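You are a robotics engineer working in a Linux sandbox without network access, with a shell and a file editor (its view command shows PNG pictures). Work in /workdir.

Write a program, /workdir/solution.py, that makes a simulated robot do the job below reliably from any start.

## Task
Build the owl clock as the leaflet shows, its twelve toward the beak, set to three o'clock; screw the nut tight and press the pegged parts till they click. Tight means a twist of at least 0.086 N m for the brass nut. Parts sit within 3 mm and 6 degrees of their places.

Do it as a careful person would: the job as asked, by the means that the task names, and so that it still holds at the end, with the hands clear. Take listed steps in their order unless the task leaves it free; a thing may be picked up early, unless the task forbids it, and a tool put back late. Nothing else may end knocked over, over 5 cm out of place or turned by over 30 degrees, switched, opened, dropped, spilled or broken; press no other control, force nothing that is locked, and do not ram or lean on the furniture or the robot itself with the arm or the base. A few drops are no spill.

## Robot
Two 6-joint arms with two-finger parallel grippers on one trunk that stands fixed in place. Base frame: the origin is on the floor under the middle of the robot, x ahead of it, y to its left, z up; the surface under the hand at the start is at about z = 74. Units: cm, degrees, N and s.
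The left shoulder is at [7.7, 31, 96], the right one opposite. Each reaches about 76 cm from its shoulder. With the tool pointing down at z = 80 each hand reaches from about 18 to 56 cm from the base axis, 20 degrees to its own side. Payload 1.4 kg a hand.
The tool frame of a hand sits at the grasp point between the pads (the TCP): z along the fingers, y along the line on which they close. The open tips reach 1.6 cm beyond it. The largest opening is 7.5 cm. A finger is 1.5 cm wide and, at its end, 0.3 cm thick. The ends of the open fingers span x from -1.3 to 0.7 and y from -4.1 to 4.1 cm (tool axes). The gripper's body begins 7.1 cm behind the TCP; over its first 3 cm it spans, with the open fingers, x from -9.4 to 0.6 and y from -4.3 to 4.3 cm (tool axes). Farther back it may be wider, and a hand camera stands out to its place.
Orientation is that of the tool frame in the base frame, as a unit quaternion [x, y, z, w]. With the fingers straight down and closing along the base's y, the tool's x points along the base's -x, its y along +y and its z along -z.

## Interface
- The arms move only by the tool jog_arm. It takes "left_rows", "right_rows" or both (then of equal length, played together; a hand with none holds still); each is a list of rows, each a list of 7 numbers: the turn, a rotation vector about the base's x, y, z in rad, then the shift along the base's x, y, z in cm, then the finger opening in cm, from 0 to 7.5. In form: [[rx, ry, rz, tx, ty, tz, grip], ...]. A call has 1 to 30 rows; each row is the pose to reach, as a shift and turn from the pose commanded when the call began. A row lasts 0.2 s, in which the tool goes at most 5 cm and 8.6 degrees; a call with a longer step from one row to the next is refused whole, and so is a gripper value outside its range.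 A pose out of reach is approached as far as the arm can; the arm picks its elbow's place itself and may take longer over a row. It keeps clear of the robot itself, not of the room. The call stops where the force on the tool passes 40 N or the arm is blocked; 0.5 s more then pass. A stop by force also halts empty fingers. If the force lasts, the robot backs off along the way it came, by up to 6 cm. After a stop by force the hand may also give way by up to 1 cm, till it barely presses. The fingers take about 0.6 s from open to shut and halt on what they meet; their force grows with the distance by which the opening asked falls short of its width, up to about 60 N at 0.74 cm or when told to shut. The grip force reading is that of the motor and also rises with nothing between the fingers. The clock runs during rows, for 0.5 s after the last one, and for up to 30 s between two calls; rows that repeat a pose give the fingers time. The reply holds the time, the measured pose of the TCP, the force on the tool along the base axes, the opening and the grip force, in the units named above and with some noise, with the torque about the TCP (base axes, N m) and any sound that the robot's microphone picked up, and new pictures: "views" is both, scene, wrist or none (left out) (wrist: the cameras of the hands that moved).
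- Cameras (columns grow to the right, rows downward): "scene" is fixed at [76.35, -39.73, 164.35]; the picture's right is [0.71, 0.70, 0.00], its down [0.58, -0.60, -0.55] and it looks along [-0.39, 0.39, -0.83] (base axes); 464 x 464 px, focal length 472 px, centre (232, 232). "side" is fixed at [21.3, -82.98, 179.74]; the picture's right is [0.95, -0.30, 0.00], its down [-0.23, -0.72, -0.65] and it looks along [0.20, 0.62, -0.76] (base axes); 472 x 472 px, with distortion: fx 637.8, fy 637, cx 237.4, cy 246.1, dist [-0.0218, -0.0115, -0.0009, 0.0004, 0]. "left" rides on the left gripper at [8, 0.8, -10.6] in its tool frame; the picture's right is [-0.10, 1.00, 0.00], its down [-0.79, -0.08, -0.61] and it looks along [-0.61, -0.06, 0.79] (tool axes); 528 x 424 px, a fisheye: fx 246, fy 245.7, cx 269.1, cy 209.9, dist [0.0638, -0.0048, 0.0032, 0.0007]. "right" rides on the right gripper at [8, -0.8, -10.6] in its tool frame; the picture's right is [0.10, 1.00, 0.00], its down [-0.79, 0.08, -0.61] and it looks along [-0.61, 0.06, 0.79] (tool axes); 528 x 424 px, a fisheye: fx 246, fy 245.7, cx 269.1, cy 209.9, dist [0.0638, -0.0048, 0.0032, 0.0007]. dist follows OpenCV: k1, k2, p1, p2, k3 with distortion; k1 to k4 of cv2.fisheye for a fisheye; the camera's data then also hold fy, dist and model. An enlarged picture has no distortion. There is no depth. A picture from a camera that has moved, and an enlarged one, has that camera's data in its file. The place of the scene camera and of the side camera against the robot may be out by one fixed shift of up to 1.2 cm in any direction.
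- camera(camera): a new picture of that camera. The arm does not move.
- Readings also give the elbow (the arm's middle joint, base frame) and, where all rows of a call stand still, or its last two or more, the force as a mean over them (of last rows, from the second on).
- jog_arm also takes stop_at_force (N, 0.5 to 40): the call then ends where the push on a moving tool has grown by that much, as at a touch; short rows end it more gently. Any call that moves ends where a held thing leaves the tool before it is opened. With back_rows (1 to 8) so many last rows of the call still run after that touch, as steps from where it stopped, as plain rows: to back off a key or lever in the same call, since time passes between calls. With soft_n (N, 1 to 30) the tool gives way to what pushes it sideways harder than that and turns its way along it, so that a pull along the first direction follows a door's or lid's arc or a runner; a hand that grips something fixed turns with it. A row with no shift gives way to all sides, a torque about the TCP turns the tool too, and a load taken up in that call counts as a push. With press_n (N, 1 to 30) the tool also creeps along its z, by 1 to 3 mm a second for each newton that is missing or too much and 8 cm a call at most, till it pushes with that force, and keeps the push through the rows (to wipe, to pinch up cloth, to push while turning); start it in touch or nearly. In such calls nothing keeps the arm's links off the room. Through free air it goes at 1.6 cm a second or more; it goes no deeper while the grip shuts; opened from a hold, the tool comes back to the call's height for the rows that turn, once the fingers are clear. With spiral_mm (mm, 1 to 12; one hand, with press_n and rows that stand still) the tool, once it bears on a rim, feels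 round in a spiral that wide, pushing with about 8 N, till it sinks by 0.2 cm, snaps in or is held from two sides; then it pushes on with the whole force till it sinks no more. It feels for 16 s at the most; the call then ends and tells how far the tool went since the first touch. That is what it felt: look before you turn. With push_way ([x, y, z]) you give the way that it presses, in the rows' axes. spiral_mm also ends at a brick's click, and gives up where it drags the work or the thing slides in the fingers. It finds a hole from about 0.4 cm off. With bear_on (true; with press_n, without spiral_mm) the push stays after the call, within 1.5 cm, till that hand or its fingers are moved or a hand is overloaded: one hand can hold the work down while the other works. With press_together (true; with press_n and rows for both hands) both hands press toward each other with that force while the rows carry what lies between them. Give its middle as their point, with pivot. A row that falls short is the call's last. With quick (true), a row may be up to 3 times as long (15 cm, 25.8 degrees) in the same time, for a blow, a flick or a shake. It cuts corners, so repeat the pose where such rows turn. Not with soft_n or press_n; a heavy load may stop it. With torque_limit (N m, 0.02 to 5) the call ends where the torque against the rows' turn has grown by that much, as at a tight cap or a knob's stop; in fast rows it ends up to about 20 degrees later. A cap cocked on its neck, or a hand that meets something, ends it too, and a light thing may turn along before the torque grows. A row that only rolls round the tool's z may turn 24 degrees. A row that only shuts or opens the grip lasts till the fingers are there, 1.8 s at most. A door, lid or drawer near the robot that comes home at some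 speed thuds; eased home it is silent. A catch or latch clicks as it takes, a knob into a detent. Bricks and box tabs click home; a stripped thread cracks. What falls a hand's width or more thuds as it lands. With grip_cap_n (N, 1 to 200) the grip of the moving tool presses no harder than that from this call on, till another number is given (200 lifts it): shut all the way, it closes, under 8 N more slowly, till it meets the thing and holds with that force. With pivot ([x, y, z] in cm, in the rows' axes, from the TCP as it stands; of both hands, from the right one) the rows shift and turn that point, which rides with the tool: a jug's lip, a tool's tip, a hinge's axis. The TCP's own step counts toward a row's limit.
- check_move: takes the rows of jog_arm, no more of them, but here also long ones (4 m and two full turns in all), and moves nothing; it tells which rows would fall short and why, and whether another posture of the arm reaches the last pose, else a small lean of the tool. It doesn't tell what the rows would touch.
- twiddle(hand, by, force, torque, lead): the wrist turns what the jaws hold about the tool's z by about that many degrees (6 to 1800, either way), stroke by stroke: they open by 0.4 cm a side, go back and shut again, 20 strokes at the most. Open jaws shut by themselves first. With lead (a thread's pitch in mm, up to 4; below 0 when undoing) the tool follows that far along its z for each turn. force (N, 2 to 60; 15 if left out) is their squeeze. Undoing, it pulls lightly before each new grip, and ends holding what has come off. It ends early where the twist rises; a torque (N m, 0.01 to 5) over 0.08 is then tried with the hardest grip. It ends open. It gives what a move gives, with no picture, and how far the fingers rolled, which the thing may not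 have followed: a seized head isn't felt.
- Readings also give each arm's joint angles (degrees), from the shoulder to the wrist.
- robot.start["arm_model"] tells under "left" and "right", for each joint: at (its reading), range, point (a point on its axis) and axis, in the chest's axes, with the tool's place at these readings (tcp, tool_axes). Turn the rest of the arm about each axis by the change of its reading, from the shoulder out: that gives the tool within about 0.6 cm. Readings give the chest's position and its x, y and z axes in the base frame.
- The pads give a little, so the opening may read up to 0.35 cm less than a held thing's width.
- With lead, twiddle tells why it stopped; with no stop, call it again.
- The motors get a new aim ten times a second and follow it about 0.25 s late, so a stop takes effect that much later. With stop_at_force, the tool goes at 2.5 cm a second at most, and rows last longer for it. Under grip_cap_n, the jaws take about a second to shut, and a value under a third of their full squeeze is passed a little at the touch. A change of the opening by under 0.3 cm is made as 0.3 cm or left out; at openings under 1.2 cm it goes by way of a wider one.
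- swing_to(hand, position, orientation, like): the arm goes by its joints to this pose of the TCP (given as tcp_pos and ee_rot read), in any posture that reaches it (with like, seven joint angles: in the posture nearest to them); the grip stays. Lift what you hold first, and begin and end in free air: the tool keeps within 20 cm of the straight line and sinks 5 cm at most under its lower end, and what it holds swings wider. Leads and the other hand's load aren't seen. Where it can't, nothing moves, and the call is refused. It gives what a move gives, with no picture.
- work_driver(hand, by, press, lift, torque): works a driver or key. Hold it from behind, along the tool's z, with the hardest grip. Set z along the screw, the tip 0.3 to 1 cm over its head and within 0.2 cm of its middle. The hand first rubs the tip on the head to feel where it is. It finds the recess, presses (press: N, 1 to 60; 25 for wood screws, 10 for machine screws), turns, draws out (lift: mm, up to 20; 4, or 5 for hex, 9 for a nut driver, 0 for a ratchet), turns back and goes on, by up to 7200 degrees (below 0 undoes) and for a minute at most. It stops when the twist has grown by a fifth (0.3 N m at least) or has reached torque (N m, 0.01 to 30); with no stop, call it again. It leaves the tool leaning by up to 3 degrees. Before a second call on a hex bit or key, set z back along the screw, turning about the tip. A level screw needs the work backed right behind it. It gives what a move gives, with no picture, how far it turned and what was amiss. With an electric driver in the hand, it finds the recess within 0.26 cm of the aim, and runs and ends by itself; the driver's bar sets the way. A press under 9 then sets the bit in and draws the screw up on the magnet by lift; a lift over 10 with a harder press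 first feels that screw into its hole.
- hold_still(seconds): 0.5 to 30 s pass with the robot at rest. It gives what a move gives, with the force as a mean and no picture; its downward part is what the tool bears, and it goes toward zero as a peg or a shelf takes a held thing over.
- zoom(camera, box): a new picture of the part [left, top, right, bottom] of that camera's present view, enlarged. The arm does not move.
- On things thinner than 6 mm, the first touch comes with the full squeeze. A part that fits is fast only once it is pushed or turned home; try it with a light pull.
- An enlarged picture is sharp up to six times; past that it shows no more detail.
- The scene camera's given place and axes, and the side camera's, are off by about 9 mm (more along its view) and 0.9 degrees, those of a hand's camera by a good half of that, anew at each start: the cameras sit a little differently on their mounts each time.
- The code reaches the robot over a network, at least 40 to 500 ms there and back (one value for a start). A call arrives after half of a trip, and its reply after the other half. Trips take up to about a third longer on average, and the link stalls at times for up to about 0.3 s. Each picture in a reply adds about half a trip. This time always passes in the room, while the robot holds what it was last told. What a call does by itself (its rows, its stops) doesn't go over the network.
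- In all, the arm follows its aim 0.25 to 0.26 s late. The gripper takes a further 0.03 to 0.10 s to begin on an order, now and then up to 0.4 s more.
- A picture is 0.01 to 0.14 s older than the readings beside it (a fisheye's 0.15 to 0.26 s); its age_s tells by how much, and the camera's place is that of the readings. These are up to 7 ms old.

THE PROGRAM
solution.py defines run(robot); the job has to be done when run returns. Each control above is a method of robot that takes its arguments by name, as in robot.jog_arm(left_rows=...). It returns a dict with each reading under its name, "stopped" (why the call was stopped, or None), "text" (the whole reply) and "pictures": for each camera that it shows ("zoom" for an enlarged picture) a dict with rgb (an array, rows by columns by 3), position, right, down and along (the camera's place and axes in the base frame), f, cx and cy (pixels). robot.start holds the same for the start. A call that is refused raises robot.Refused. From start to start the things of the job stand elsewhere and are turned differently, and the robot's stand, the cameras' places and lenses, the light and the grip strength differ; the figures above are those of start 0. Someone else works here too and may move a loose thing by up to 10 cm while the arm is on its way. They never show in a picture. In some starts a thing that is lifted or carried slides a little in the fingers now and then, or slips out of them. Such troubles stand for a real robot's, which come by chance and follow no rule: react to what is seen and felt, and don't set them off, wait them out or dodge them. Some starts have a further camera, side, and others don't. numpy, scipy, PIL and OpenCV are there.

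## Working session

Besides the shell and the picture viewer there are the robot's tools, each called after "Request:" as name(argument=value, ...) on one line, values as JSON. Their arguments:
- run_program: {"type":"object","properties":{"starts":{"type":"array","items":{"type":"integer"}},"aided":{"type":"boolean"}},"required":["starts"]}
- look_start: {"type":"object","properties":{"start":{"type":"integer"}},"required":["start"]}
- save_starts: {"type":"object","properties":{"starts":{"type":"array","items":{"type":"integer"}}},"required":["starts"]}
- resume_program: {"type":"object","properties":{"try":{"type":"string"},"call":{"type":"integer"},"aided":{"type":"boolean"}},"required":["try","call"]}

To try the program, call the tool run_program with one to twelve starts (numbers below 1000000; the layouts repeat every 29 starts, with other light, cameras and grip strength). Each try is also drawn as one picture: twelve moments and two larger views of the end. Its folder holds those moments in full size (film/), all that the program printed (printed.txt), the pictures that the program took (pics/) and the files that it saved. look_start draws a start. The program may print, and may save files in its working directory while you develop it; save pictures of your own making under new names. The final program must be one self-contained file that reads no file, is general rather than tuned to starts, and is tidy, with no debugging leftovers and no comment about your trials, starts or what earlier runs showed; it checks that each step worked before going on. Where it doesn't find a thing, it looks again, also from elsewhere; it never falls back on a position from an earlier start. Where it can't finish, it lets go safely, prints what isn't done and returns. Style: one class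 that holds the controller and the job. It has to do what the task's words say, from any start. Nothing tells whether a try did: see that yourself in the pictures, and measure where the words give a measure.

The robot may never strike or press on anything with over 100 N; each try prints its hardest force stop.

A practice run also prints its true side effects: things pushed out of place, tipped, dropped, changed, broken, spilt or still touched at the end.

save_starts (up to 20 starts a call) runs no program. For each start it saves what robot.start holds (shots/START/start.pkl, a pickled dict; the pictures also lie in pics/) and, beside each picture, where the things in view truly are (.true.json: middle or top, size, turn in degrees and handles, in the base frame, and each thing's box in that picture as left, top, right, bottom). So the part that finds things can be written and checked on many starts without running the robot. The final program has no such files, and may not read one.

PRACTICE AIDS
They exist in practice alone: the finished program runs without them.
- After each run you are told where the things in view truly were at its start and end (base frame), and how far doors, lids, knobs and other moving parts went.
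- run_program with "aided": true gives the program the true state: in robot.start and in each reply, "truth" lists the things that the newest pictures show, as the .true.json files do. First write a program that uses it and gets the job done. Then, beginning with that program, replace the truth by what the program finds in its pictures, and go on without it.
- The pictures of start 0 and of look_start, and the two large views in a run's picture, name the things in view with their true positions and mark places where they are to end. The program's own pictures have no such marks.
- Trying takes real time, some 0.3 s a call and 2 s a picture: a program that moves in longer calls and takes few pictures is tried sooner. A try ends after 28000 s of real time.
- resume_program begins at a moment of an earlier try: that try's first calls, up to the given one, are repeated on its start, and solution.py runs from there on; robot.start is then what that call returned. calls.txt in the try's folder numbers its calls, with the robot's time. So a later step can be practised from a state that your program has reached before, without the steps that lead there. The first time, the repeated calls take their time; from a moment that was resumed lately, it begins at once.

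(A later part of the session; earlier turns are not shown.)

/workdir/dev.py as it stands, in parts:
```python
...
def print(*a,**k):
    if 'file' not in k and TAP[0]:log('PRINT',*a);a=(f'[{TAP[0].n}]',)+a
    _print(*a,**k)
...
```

View /workdir/tmp/m.png

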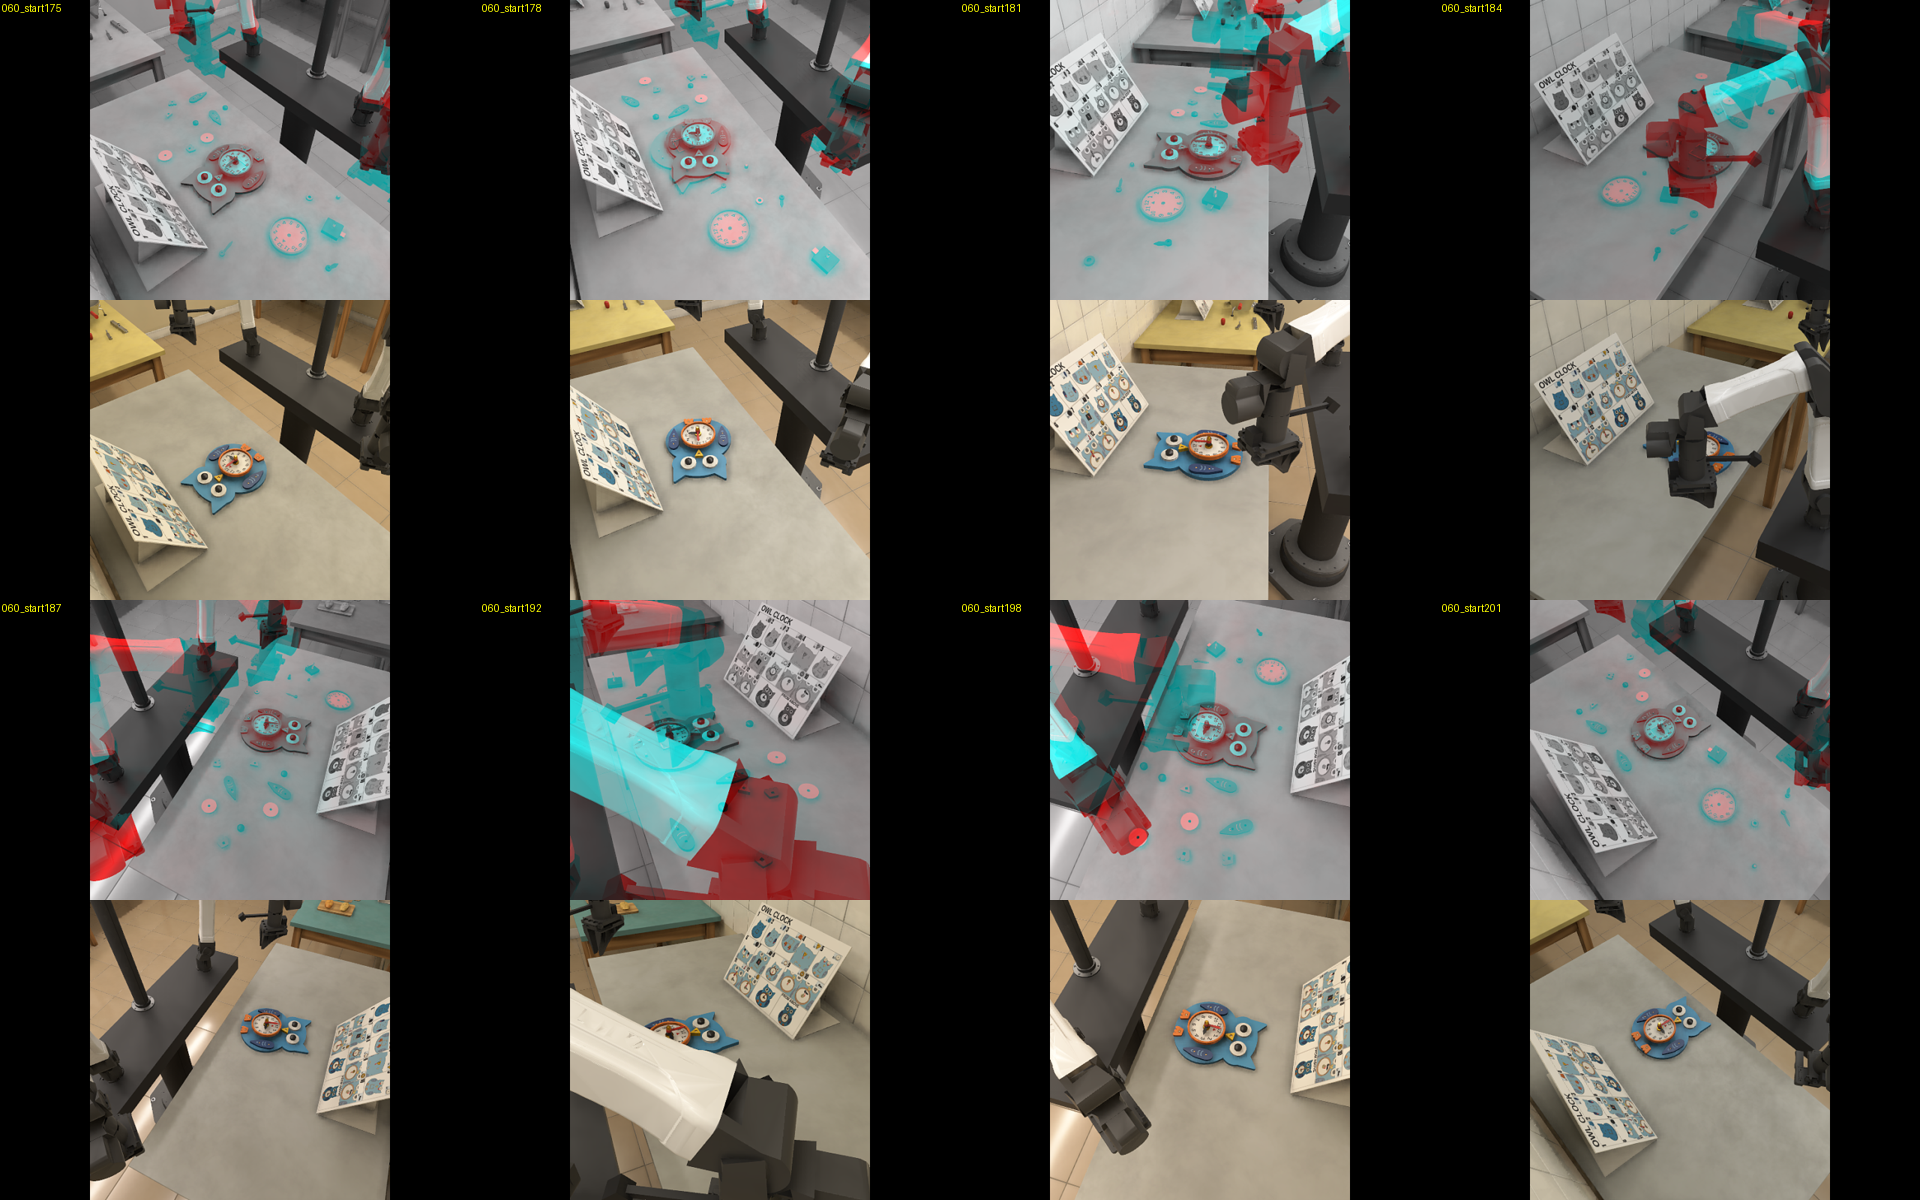

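View /workdir/runs/060_start178/film.png

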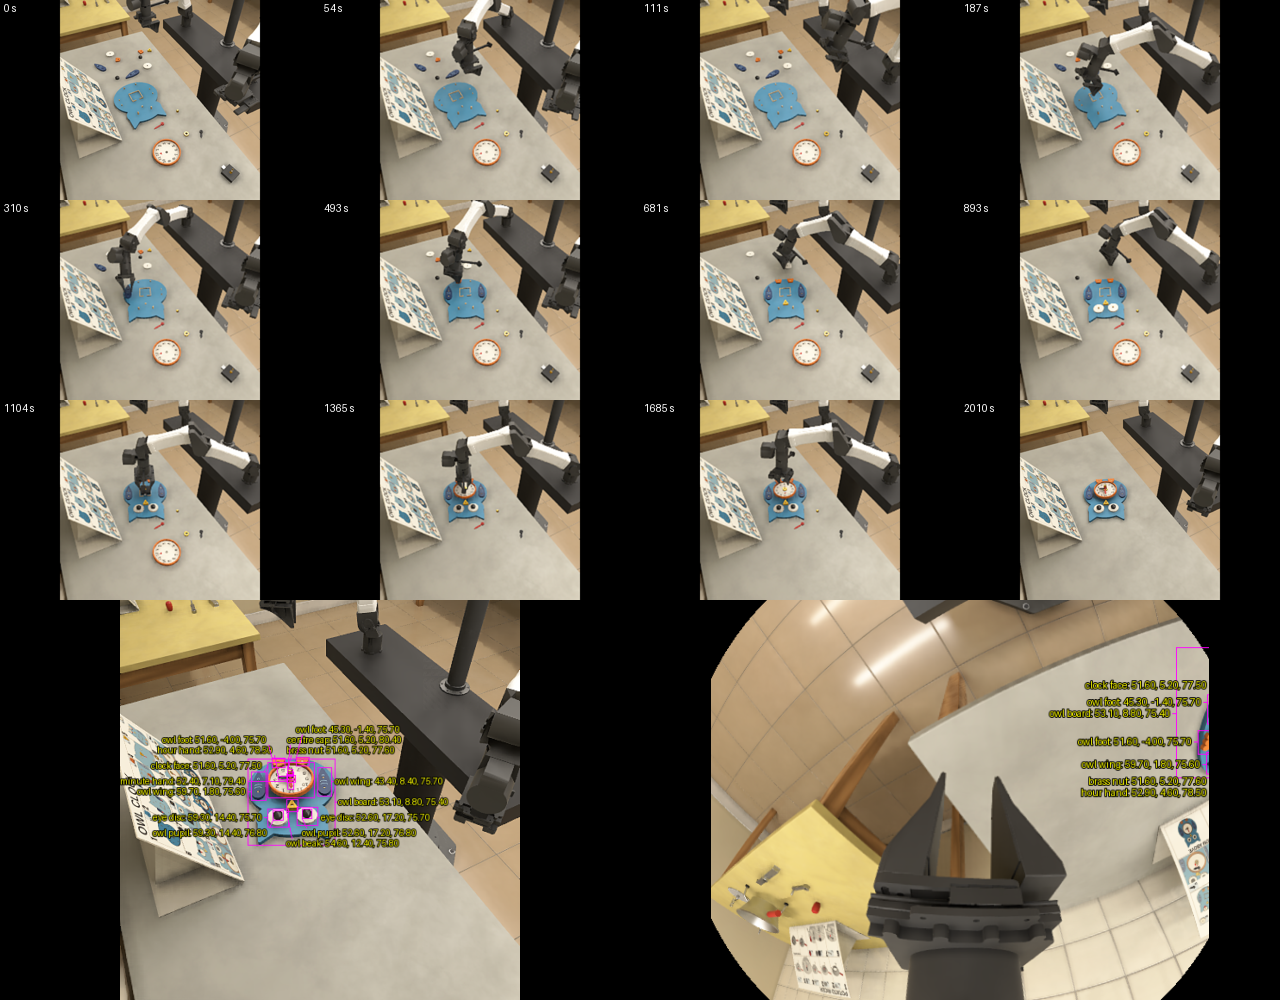

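```bash
cd /workdir && sed -n 1599,1625p solution.py; sed -n 2150,2300p solution.py; grep -n -i click solution.py | head -30; head -5 runs/060_start178/calls.txt | cut -c1-200
```

```text
    def plan_board_shift(self):
        """The arm, grasp and spot for a small shift of the board that brings far pegs within reach, or None."""
        here, grasps, heights = self.place(self.board), GRASPS['board'], self.relief(self.board, .8)
        present = self.working_costs(here[None])[0]
        if present < 70:
            return None
        middle = flat(*middle_of(self.board.model))
        outline = np.vstack([body.points[::3] for body in self.board.model[:4]]) * [1, 1, 0]
        ways = np.array([[here @ middle @ flat(share * x, share * y, 0, share * turn * DEG) @ inverse(middle)
                          for share in (.4, .7, 1)] for x, y in np.vstack([circle(4, 12), circle(2, 6), [0, 0]])
                         for turn in range(-24, 25, 8)])
        spots = ways[self.clearance(heights, ways, outline).min(1) > -.01, -1]
        if not len(spots):
            return None
        costs = np.array([self.grasp_costs(arm, grasps, spots, [heights], 1.1)
                          + self.grasp_costs(arm, grasps, here[None], [heights], 1.1) for arm in self.arms])
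        costs += self.fitting_costs(grasps) / 3 + self.working_costs(spots)[:, None]
        arm, spot, grasp = np.unravel_index(costs.argmin(), costs.shape)
        return Record(arm=self.arms[arm], grasp=grasps[grasp], spot=spots[spot]) if costs.min() < present else None

    # -------------------------------------------------------------- finding the things

    def viewpoint(self, arm, target, back, height, turn=0., lean=8 * DEG):
        """The pose at a height that stands back from a target, or as near to that as the arm gets."""
        away, heading = target[:2] - arm.shoulder[:2], bearing(arm.shoulder, target) + turn
        lean -= 2 * DEG * max(0, 25 + back - np.linalg.norm(away))
        for distance in np.arange(max(np.linalg.norm(away) - back, 25), 24, -1.):
        seat = flat(*goal[:2, 3], self.place(part)[2, 3], yaw_of(self.place(part)))
        spread = np.diag([.035, .035, .3, .01, .01, 1e-3 if part.kind in ROUND else .1]) ** 2
        guess, screens = inverse(self.camera(arm)) @ seat, self.screens(arm, part)
        turns = [0.] if part.kind in ROUND else np.arange(-8, 9) * 4 * DEG
        model = [body for body in part.model if body.lines != 'hole' or part.kind == 'nut']
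        starts = (guess, inverse(self.camera(arm)) @ flat(*goal[:3, 3], yaw_of(seat)),
                  search_plane(picture, model, guess, .5, turns, screens))
        fit = max((fit_edges(picture, model, guess, spread, screens, start, FAR) for start in starts),
                  key=lambda fit: fit.score)
        telling = fit.good[fit.edges.body == TWELVE_MARK].sum() if part.kind == 'face' else fit.count
        if fit.score < .5 or telling < 14 or np.linalg.norm(fit.step[:2]) > .25:
            return None
        found = nudge(seat, fit.step)
        self.put(part, flat(*found[:3, 3], yaw_of(found)), self.board, .05)
        turn = 0. if part.kind in ROUND else wrap(yaw_of(found) - yaw_of(goal))
        return Record(height=(found - goal)[2, 3], turn=turn)

    # -------------------------------------------------------------- the nut

    @staticmethod
    def heading(tool):
        return np.arctan2(-tool[0, 1], tool[1, 1])

    def plan_strokes(self, place):
        """The arm, the lean and the two headings between which the nut can be turned farthest."""
        plans = []
        for arm, lean in itertools.product(self.arms, LEANS[LEANS >= 0]):
            outward = bearing(arm.shoulder, place[:3, 3])
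            headings = outward + np.arange(110, -111, -5) * DEG
            tool = tool_on_part(Record(x=0, y=0, heading=0, low=NUT_HOLD, high=.7), lean)
            tools = pose(place[:3, 3]) @ spin(2, headings) @ tool
            free = np.minimum(self.room(arm, tools), self.room(arm, raised(tools, 2.5))) > .2
            runs = [[heading for _, heading in run]
                    for fits, run in itertools.groupby(zip(free, headings), lambda pair: pair[0]) if fits]
            longest = max(runs, key=len, default=[outward])
            plans.append(Record(arm=arm, lean=lean, tool=tool, outward=outward, start=longest[0], end=longest[-1]))
        return max(plans, key=lambda plan: plan.start - plan.end - 3 * plan.lean)

    def turn_to(self, strokes, heading):
        """The angle by which the hand has to turn to a heading within the strokes' range."""
        return heading - strokes.outward - wrap(self.heading(self.tool(strokes.arm)) - strokes.outward)

    def swing_round(self, arm, tool, centre, angle):
        """The joints' path that turns a tool pose by an angle about the vertical through a centre."""
        return [self.joints_for(arm, pose(centre) @ flat(yaw=turn) @ pose(-centre) @ tool)
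                for turn in np.linspace(0, angle, int(abs(angle) / (6 * DEG)) + 2)]

    def turn_held(self, arm, angle, force, speed):
        """Turns the held part about its own axis while pressing it down. Returns how far it went."""
        before = self.tool(arm)
        path = self.swing_round(arm, before, self.place(arm.holds)[:3, 3], angle)
        self.glide(arm, [q + self.strain(arm, force, q) for q in path], speed)
        return wrap(self.heading(self.tool(arm)) - self.heading(before) - angle / 2) + angle / 2

    def retake_nut(self, job, strokes, heading, grip):
        """Turns the open hand to a heading above the nut, looks at it and takes it anew."""
        def goal():
            return flat(*self.goal_of(job)[:2, 3], self.place(nut)[2, 3], heading) @ strokes.tool

        arm, nut = strokes.arm, job.part
        above, arm.grip = raised(self.tool(arm), 1.8), 4.4
        if np.linalg.norm((goal() - above)[:2, 3]) > 2:
            self.travel(arm, raised(goal(), 3))
        else:
            self.glide(arm, self.swing_round(arm, above, self.place(nut)[:3, 3], self.turn_to(strokes, heading)))
        self.approach(arm, goal(), 1.2)
        expected = nut.z
        if not self.check_seat(arm, job):
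            if not self.find_on_seat(job):
                self.lose(nut, 'is not on the shaft')
            raise InterruptedError('the nut did not show from the hand')
        nut.z = max(job.place[2, 3], expected + .4 * (nut.z - expected))
        if np.linalg.norm(self.landing(arm, goal())) > 1.:
            raise InterruptedError('the nut is no longer under the hand')
        self.come_down(arm, goal(), 1.2, deep=nut.z + NUT_HOLD - job.place[2, 3] - .13)
        self.set_grip(arm, 0, grip_cap_n=grip)
        self.put(nut, flat(*self.goal_of(job)[:2, 3], self.place(nut)[2, 3]), self.board, .05)
        self.hold(arm, nut)

    def stroke(self, job, strokes):
        """Turns the nut through one stroke, near its seat in short turns. Returns whether it is tight.

        The twist that is read includes the joints' friction, so it is set against that of earlier turns.
        """
        arm, nut, seat = strokes.arm, job.part, job.place[2, 3]
        height, firm, twist = min(self.place(nut)[2, 3] - TABLE - seat, NUT_RUN), 0, 0.
        for _ in range(30):
            left = self.turn_to(strokes, strokes.end)
            if firm == 2 or left > -5 * DEG:
                break
            if .5 < twist / NUT_TWIST < 1 and height < .1:
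                self.set_grip(arm, 0, grip_cap_n=FIRM_GRIP)
            far = (height - .09) / NUT_PITCH * 2 * np.pi
            angle = max(left, -5 * DEG if twist > NUT_TWIST / 2 else min(-far, -15 * DEG))
            turned = self.turn_held(arm, angle, force=3 if height > .45 else 1, speed=3 if far > 1 else 1)
            height += turned / (2 * np.pi) * NUT_PITCH
            self.twists.append(self.reply[arm.hand + '_ft_torque'][2])
            twist = (self.twists[-1] - np.percentile(self.twists, 40)) * (height < .17)
            firm = firm + 1 if twist > NUT_TWIST else 0
        self.relax(arm)
        self.let_go(arm, self.board, 2.)
        nut.z = seat + max(0, height)
        return firm == 2

    def slacken_nut(self, job, strokes):
        self.retake_nut(job, strokes, strokes.end, FIRM_GRIP)
        self.turn_held(strokes.arm, min(110 * DEG, strokes.start - strokes.end), 0, 1)
        self.relax(strokes.arm)
        self.let_go(strokes.arm, self.board, 2.)
        self.rise(strokes.arm, 3)

    def screw_nut(self, job):
        """Screws the nut down stroke by stroke, and sees to it that the face under it stays true.

        The fingers slip on the nut before the thread takes harm.
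        """
        strokes = self.plan_strokes(self.goal_of(job))
        face = next(other for other in self.steps if other.kind == 'face')
        arm, grip, seat = strokes.arm, NUT_GRIP, job.place[2, 3]
        for _ in range(int(20 * np.pi / (strokes.start - strokes.end + .1)) + 8):
            if arm.holds is None:
                self.retake_nut(job, strokes, strokes.start, grip)
            tight = self.stroke(job, strokes)
            if job.part.z <= seat:
                grip = min(grip + 5, FIRM_GRIP)
            if job.part.z > seat + .15:
                continue
            self.rise(arm, 3)
            found = self.find_on_seat(face)
            if found and abs(found.turn) > (4.5 if tight else 2.5) * DEG:
                if tight:
                    self.slacken_nut(job, strokes)
                self.true_up(face)
            elif tight:
                return
        raise RuntimeError('the nut does not get tight')

    # -------------------------------------------------------------- the job

    def bring(self, job):
        """Makes the next move with a part for a step. Returns whether it has come onto its peg."""
        self.seek(job.kind, self.lost_at)
        parts = [part for part in self.named(job.kind) if not part.done]
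        parts = [part for part in parts if part.on] or parts
        job.misses += 1
        if parts[-1].kind in STANDING or job.misses % 6 == 0:
            self.upset(job, parts[-1])
            return False
        plan = min((self.plan(job, part) for part in parts), key=lambda plan: plan.cost)
        if not np.isfinite(plan.cost):
            if any(np.isfinite(self.placing_costs(arm, job, plan.part)[0]).any() for arm in self.arms):
779:                  clicks=kind not in ('eye', 'face', 'nut'), sunk=.23 if kind == 'cap' else .3,
846:        self.clicked = False
931:        self.clicked |= any(line.startswith('heard') and ('snap' in line or 'click' in line)
2057:                if least < self.depth(arm, job) < job.sunk + .08 and not self.clicked:
2059:            if self.depth(arm, job) > job.sunk or self.clicked:
2072:            if self.clicked or -way_left()[2] < job.stop:
2085:            if abs(turn) < tolerance or self.clicked and job.kind in POINTERS:
2090:        """Slides the held part down its peg and presses it till it clicks, unless it is caught on the shaft."""
2091:        if (self.slide_down(arm, job) or job.top < 6) and job.clicks and not self.clicked:
2098:        """Whether a part that has not clicked, and may have slid in the fingers, sits well down on its peg."""
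2102:        least = job.sunk if job.clicks else job.top - job.place[2, 3] - job.stop - .45
2106:        """Presses harder and harder till it clicks."""
2108:            if self.clicked:
2138:        self.press_home(arm, (6, 12, 17, 22, 26, 30, 34) if job.clicks else (4, 8))
2311:        self.clicked = False
2315:            if not self.clicked:
2319:        if not (self.clicked or self.is_on_peg(plan.arm, job)):
2346:        if job.clicks:
2353:        """Sees to it that a part on its peg has clicked home, sits low and points the right way.
2355:        One that sits low and does not click under hard presses has gone home unheard, unless it is
2364:            seat, loose = self.find_on_seat(job), job.clicks and not self.clicked
2368:            if seat and not self.clicked and abs(seat.turn) > min(2 + .8 * attempt, 5.5) * DEG:
2373:            elif not self.clicked and (high or suspect or job.kind == 'movement'):
2377:                doubts = {'was not heard to click': loose, 'sits high': high, 'is askew': abs(seat.turn) > 6 * DEG}
1 1.0 s swing_to
2 4.1 s jog_arm
3 5.2 s swing_to
4 8.6 s jog_arm
5 9.8 s jog_arm
```

```bash
cd /workdir && python - <<'E'
import numpy as np
# board x,y,yaw | face, movement, nut, hour, minute, cap, beak, wings, feet, eyes, pupils
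D={
231:[(41.9,-4.1,-83),(38.0,-4.6),(38.7,-4.5),(38.0,-4.6),(38.1,-6.0),(40.0,-4.4),(38.0,-4.6),(45.7,-3.7),(36.8,4.1),(38.9,-13.4),(30.0,-9.0),(29.2,-2.3),(49.0,.4),(49.8,-6.8),(49.8,-6.8),(48.9,.4)],
226:[(41.8,10.3,86),(45.9,10.1),(45.1,10.1),(45.8,10.0),(45.9,11.4),(43.7,10.2),(45.8,10.0),(38.0,10.6),(46.5,18.8),(45.2,1.2),(54.0,6.0),(54.5,12.8),(34.1,7.3),(34.6,14.5),(34.6,14.5),(34.1,7.3)],
219:[(42.8,-1.1,-94),(38.9,-.8),(39.6,-.9),(38.9,-.8),(38.8,-2.2),(40.9,-1.0),(38.9,-.8),(46.6,-1.4),(38.1,-9.6),(39.4,8.0),(30.7,3.2),(30.2,-3.6),(50.6,1.9),(50.0,-5.2),(50.6,1.9),(50.0,-5.3)],
225:[(39.2,9.6,-91),(35.3,9.7),(35.9,9.6),(35.2,9.6),(35.2,8.3),(37.3,9.6),(35.2,9.6),(43.0,9.5),(35.0,.8),(35.2,18.4),(26.8,13.1),(26.7,6.3),(46.7,13.1),(46.6,5.9),(46.7,5.9),(46.7,13.1)],
201:[(41.4,-2.6,83),(45.3,-3.1),(44.6,-3.0),(45.3,-3.1),(45.5,-1.7),(43.2,-2.8),(45.3,-3.1),(37.6,-2.1),(44.3,-11.8),(46.5,5.7),(53.3,-7.5),(54.1,-.7),(33.5,-5.2),(34.3,1.9),(33.4,-5.2),(34.3,1.9)],
198:[(41.4,-6.5,-92),(37.5,-6.4),(38.2,-6.3),(37.5,-6.3),(37.4,-7.7),(39.6,-6.4),(37.5,-6.3),(45.3,-6.6),(37.1,-15.1),(37.7,2.5),(29.1,-2.7),(28.9,-9.5),(48.9,-10.3),(49.0,-3.1),(49.1,-3.1),(48.9,-10.3)],
175:[(53.4,12.0,-84),(49.5,11.5),(50.1,11.7),(49.4,11.6),(49.6,10.3),(51.5,11.8),(49.4,11.6),(57.2,12.4),(48.4,20.3),(50.3,2.8),(41.4,7.3),(40.7,14.1),(60.5,16.4),(61.2,9.3),(60.5,16.4),(61.3,9.3)],
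178:[(53.1,8.8,-22),(51.6,5.2),(51.9,5.8),(51.6,5.2),(52.9,4.6),(52.4,7.1),(51.6,5.2),(54.6,12.4),(43.4,8.4),(59.7,1.8),(51.6,-4.0),(45.3,-1.4),(52.6,17.2),(59.3,14.4),(52.6,17.2),(59.3,14.4)],
181:[(50.4,19.4,-88),(46.5,19.2),(47.2,19.3),(46.5,19.3),(46.5,17.9),(48.6,19.3),(46.5,19.3),(54.2,19.5),(46.1,28.0),(46.6,10.5),(37.9,22.4),(38.1,15.6),(58.1,16.0),(57.8,23.2),(57.9,23.2),(58.1,16.0)],
184:[(52.4,9.7,-97),(48.5,10.1),(49.1,10.1),(48.4,10.2),(48.3,8.8),(50.5,9.9),(48.4,10.2),(56.1,9.2),(49.4,18.9),(47.2,1.5),(39.6,7.9),(40.5,14.6),(60.3,12.3),(59.4,5.2),(60.3,12.3),(59.4,5.2)],
187:[(45.1,18.2,-78),(41.2,17.4),(41.9,17.5),(41.2,17.4),(41.5,16.0),(43.2,17.8),(41.2,17.4),(48.8,19.0),(39.3,25.9),(42.9,8.7),(32.2,18.9),(33.6,12.3),(51.7,23.3),(53.2,16.2),(53.2,16.2),(51.7,23.3)],
192:[(41.8,17.7,-87),(37.9,17.6),(38.6,17.6),(37.9,17.5),(37.9,16.2),(40.0,17.6),(37.9,17.5),(45.7,17.9),(37.4,26.3),(38.2,8.7),(29.6,13.8),(29.3,20.5),(49.2,21.7),(49.5,14.5),(49.5,14.5),(49.2,21.7)]}
L=[]
for s,d in D.items():
    x,y,a=d[0];a=np.radians(a);R=np.array([[np.cos(a),np.sin(a)],[-np.sin(a),np.cos(a)]])
    p=(np.array(d[1:])-[x,y])@R.T
    for i in (7,9,11,13): p[i:i+2]=p[i:i+2][np.argsort(p[i:i+2,0])]
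    L.append(p)
L=np.array(L);m=np.median(L,0);print(m.round(2).tolist());print(dict(zip(D,np.linalg.norm(L-m,axis=2).max(1).round(2))))
E
for r in runs/059_* runs/060_*; do echo "$r: $(grep -c Setback $r/printed.txt) setbacks"; done
```

```text
[[0.0, -3.92], [0.01, -3.23], [-0.02, -3.93], [1.38, -3.96], [0.03, -1.9], [-0.02, -3.93], [0.03, 3.82], [-8.78, -4.03], [8.81, -4.08], [-3.41, -12.41], [3.39, -12.43], [-3.6, 7.52], [3.61, 7.51], [-3.61, 7.55], [3.63, 7.52]]
{231: np.float64(0.08), 226: np.float64(0.21), 219: np.float64(0.08), 225: np.float64(0.14), 201: np.float64(0.09), 198: np.float64(0.14), 175: np.float64(0.13), 178: np.float64(0.09), 181: np.float64(0.11), 184: np.float64(0.1), 187: np.float64(0.08), 192: np.float64(0.14)}
runs/059_start219: 2 setbacks
runs/059_start225: 0 setbacks
runs/059_start226: 0 setbacks
runs/059_start231: 1 setbacks
runs/060_start175: 0 setbacks
runs/060_start178: 0 setbacks
runs/060_start181: 0 setbacks
runs/060_start184: 3 setbacks
runs/060_start187: 0 setbacks
runs/060_start192: 0 setbacks
runs/060_start198: 0 setbacks
runs/060_start201: 5 setbacks
```

```bash
cd /workdir && grep -n -B2 "^NUT_TWIST\|^NUT_.*NUT_TWIST" solution.py; cmp final.py solution.py && cmp solution.py runs/059_start231/solution.py && echo "solution.py is the tested file"
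```

```text
818-JIGGLE = np.array([[0, 0, 0], [0, 0, 0], [1, 0, 0], [-1, 0, 0], [0, 1, 0], [0, -1, 0]]) * .1
819-CARRY_GRIP, NUT_GRIP, FIRM_GRIP = 30, 32, 55
820:NUT_PITCH, NUT_RUN, NUT_HOLD, NUT_TWIST = .1, .6, .36, .15
solution.py is the tested file
```

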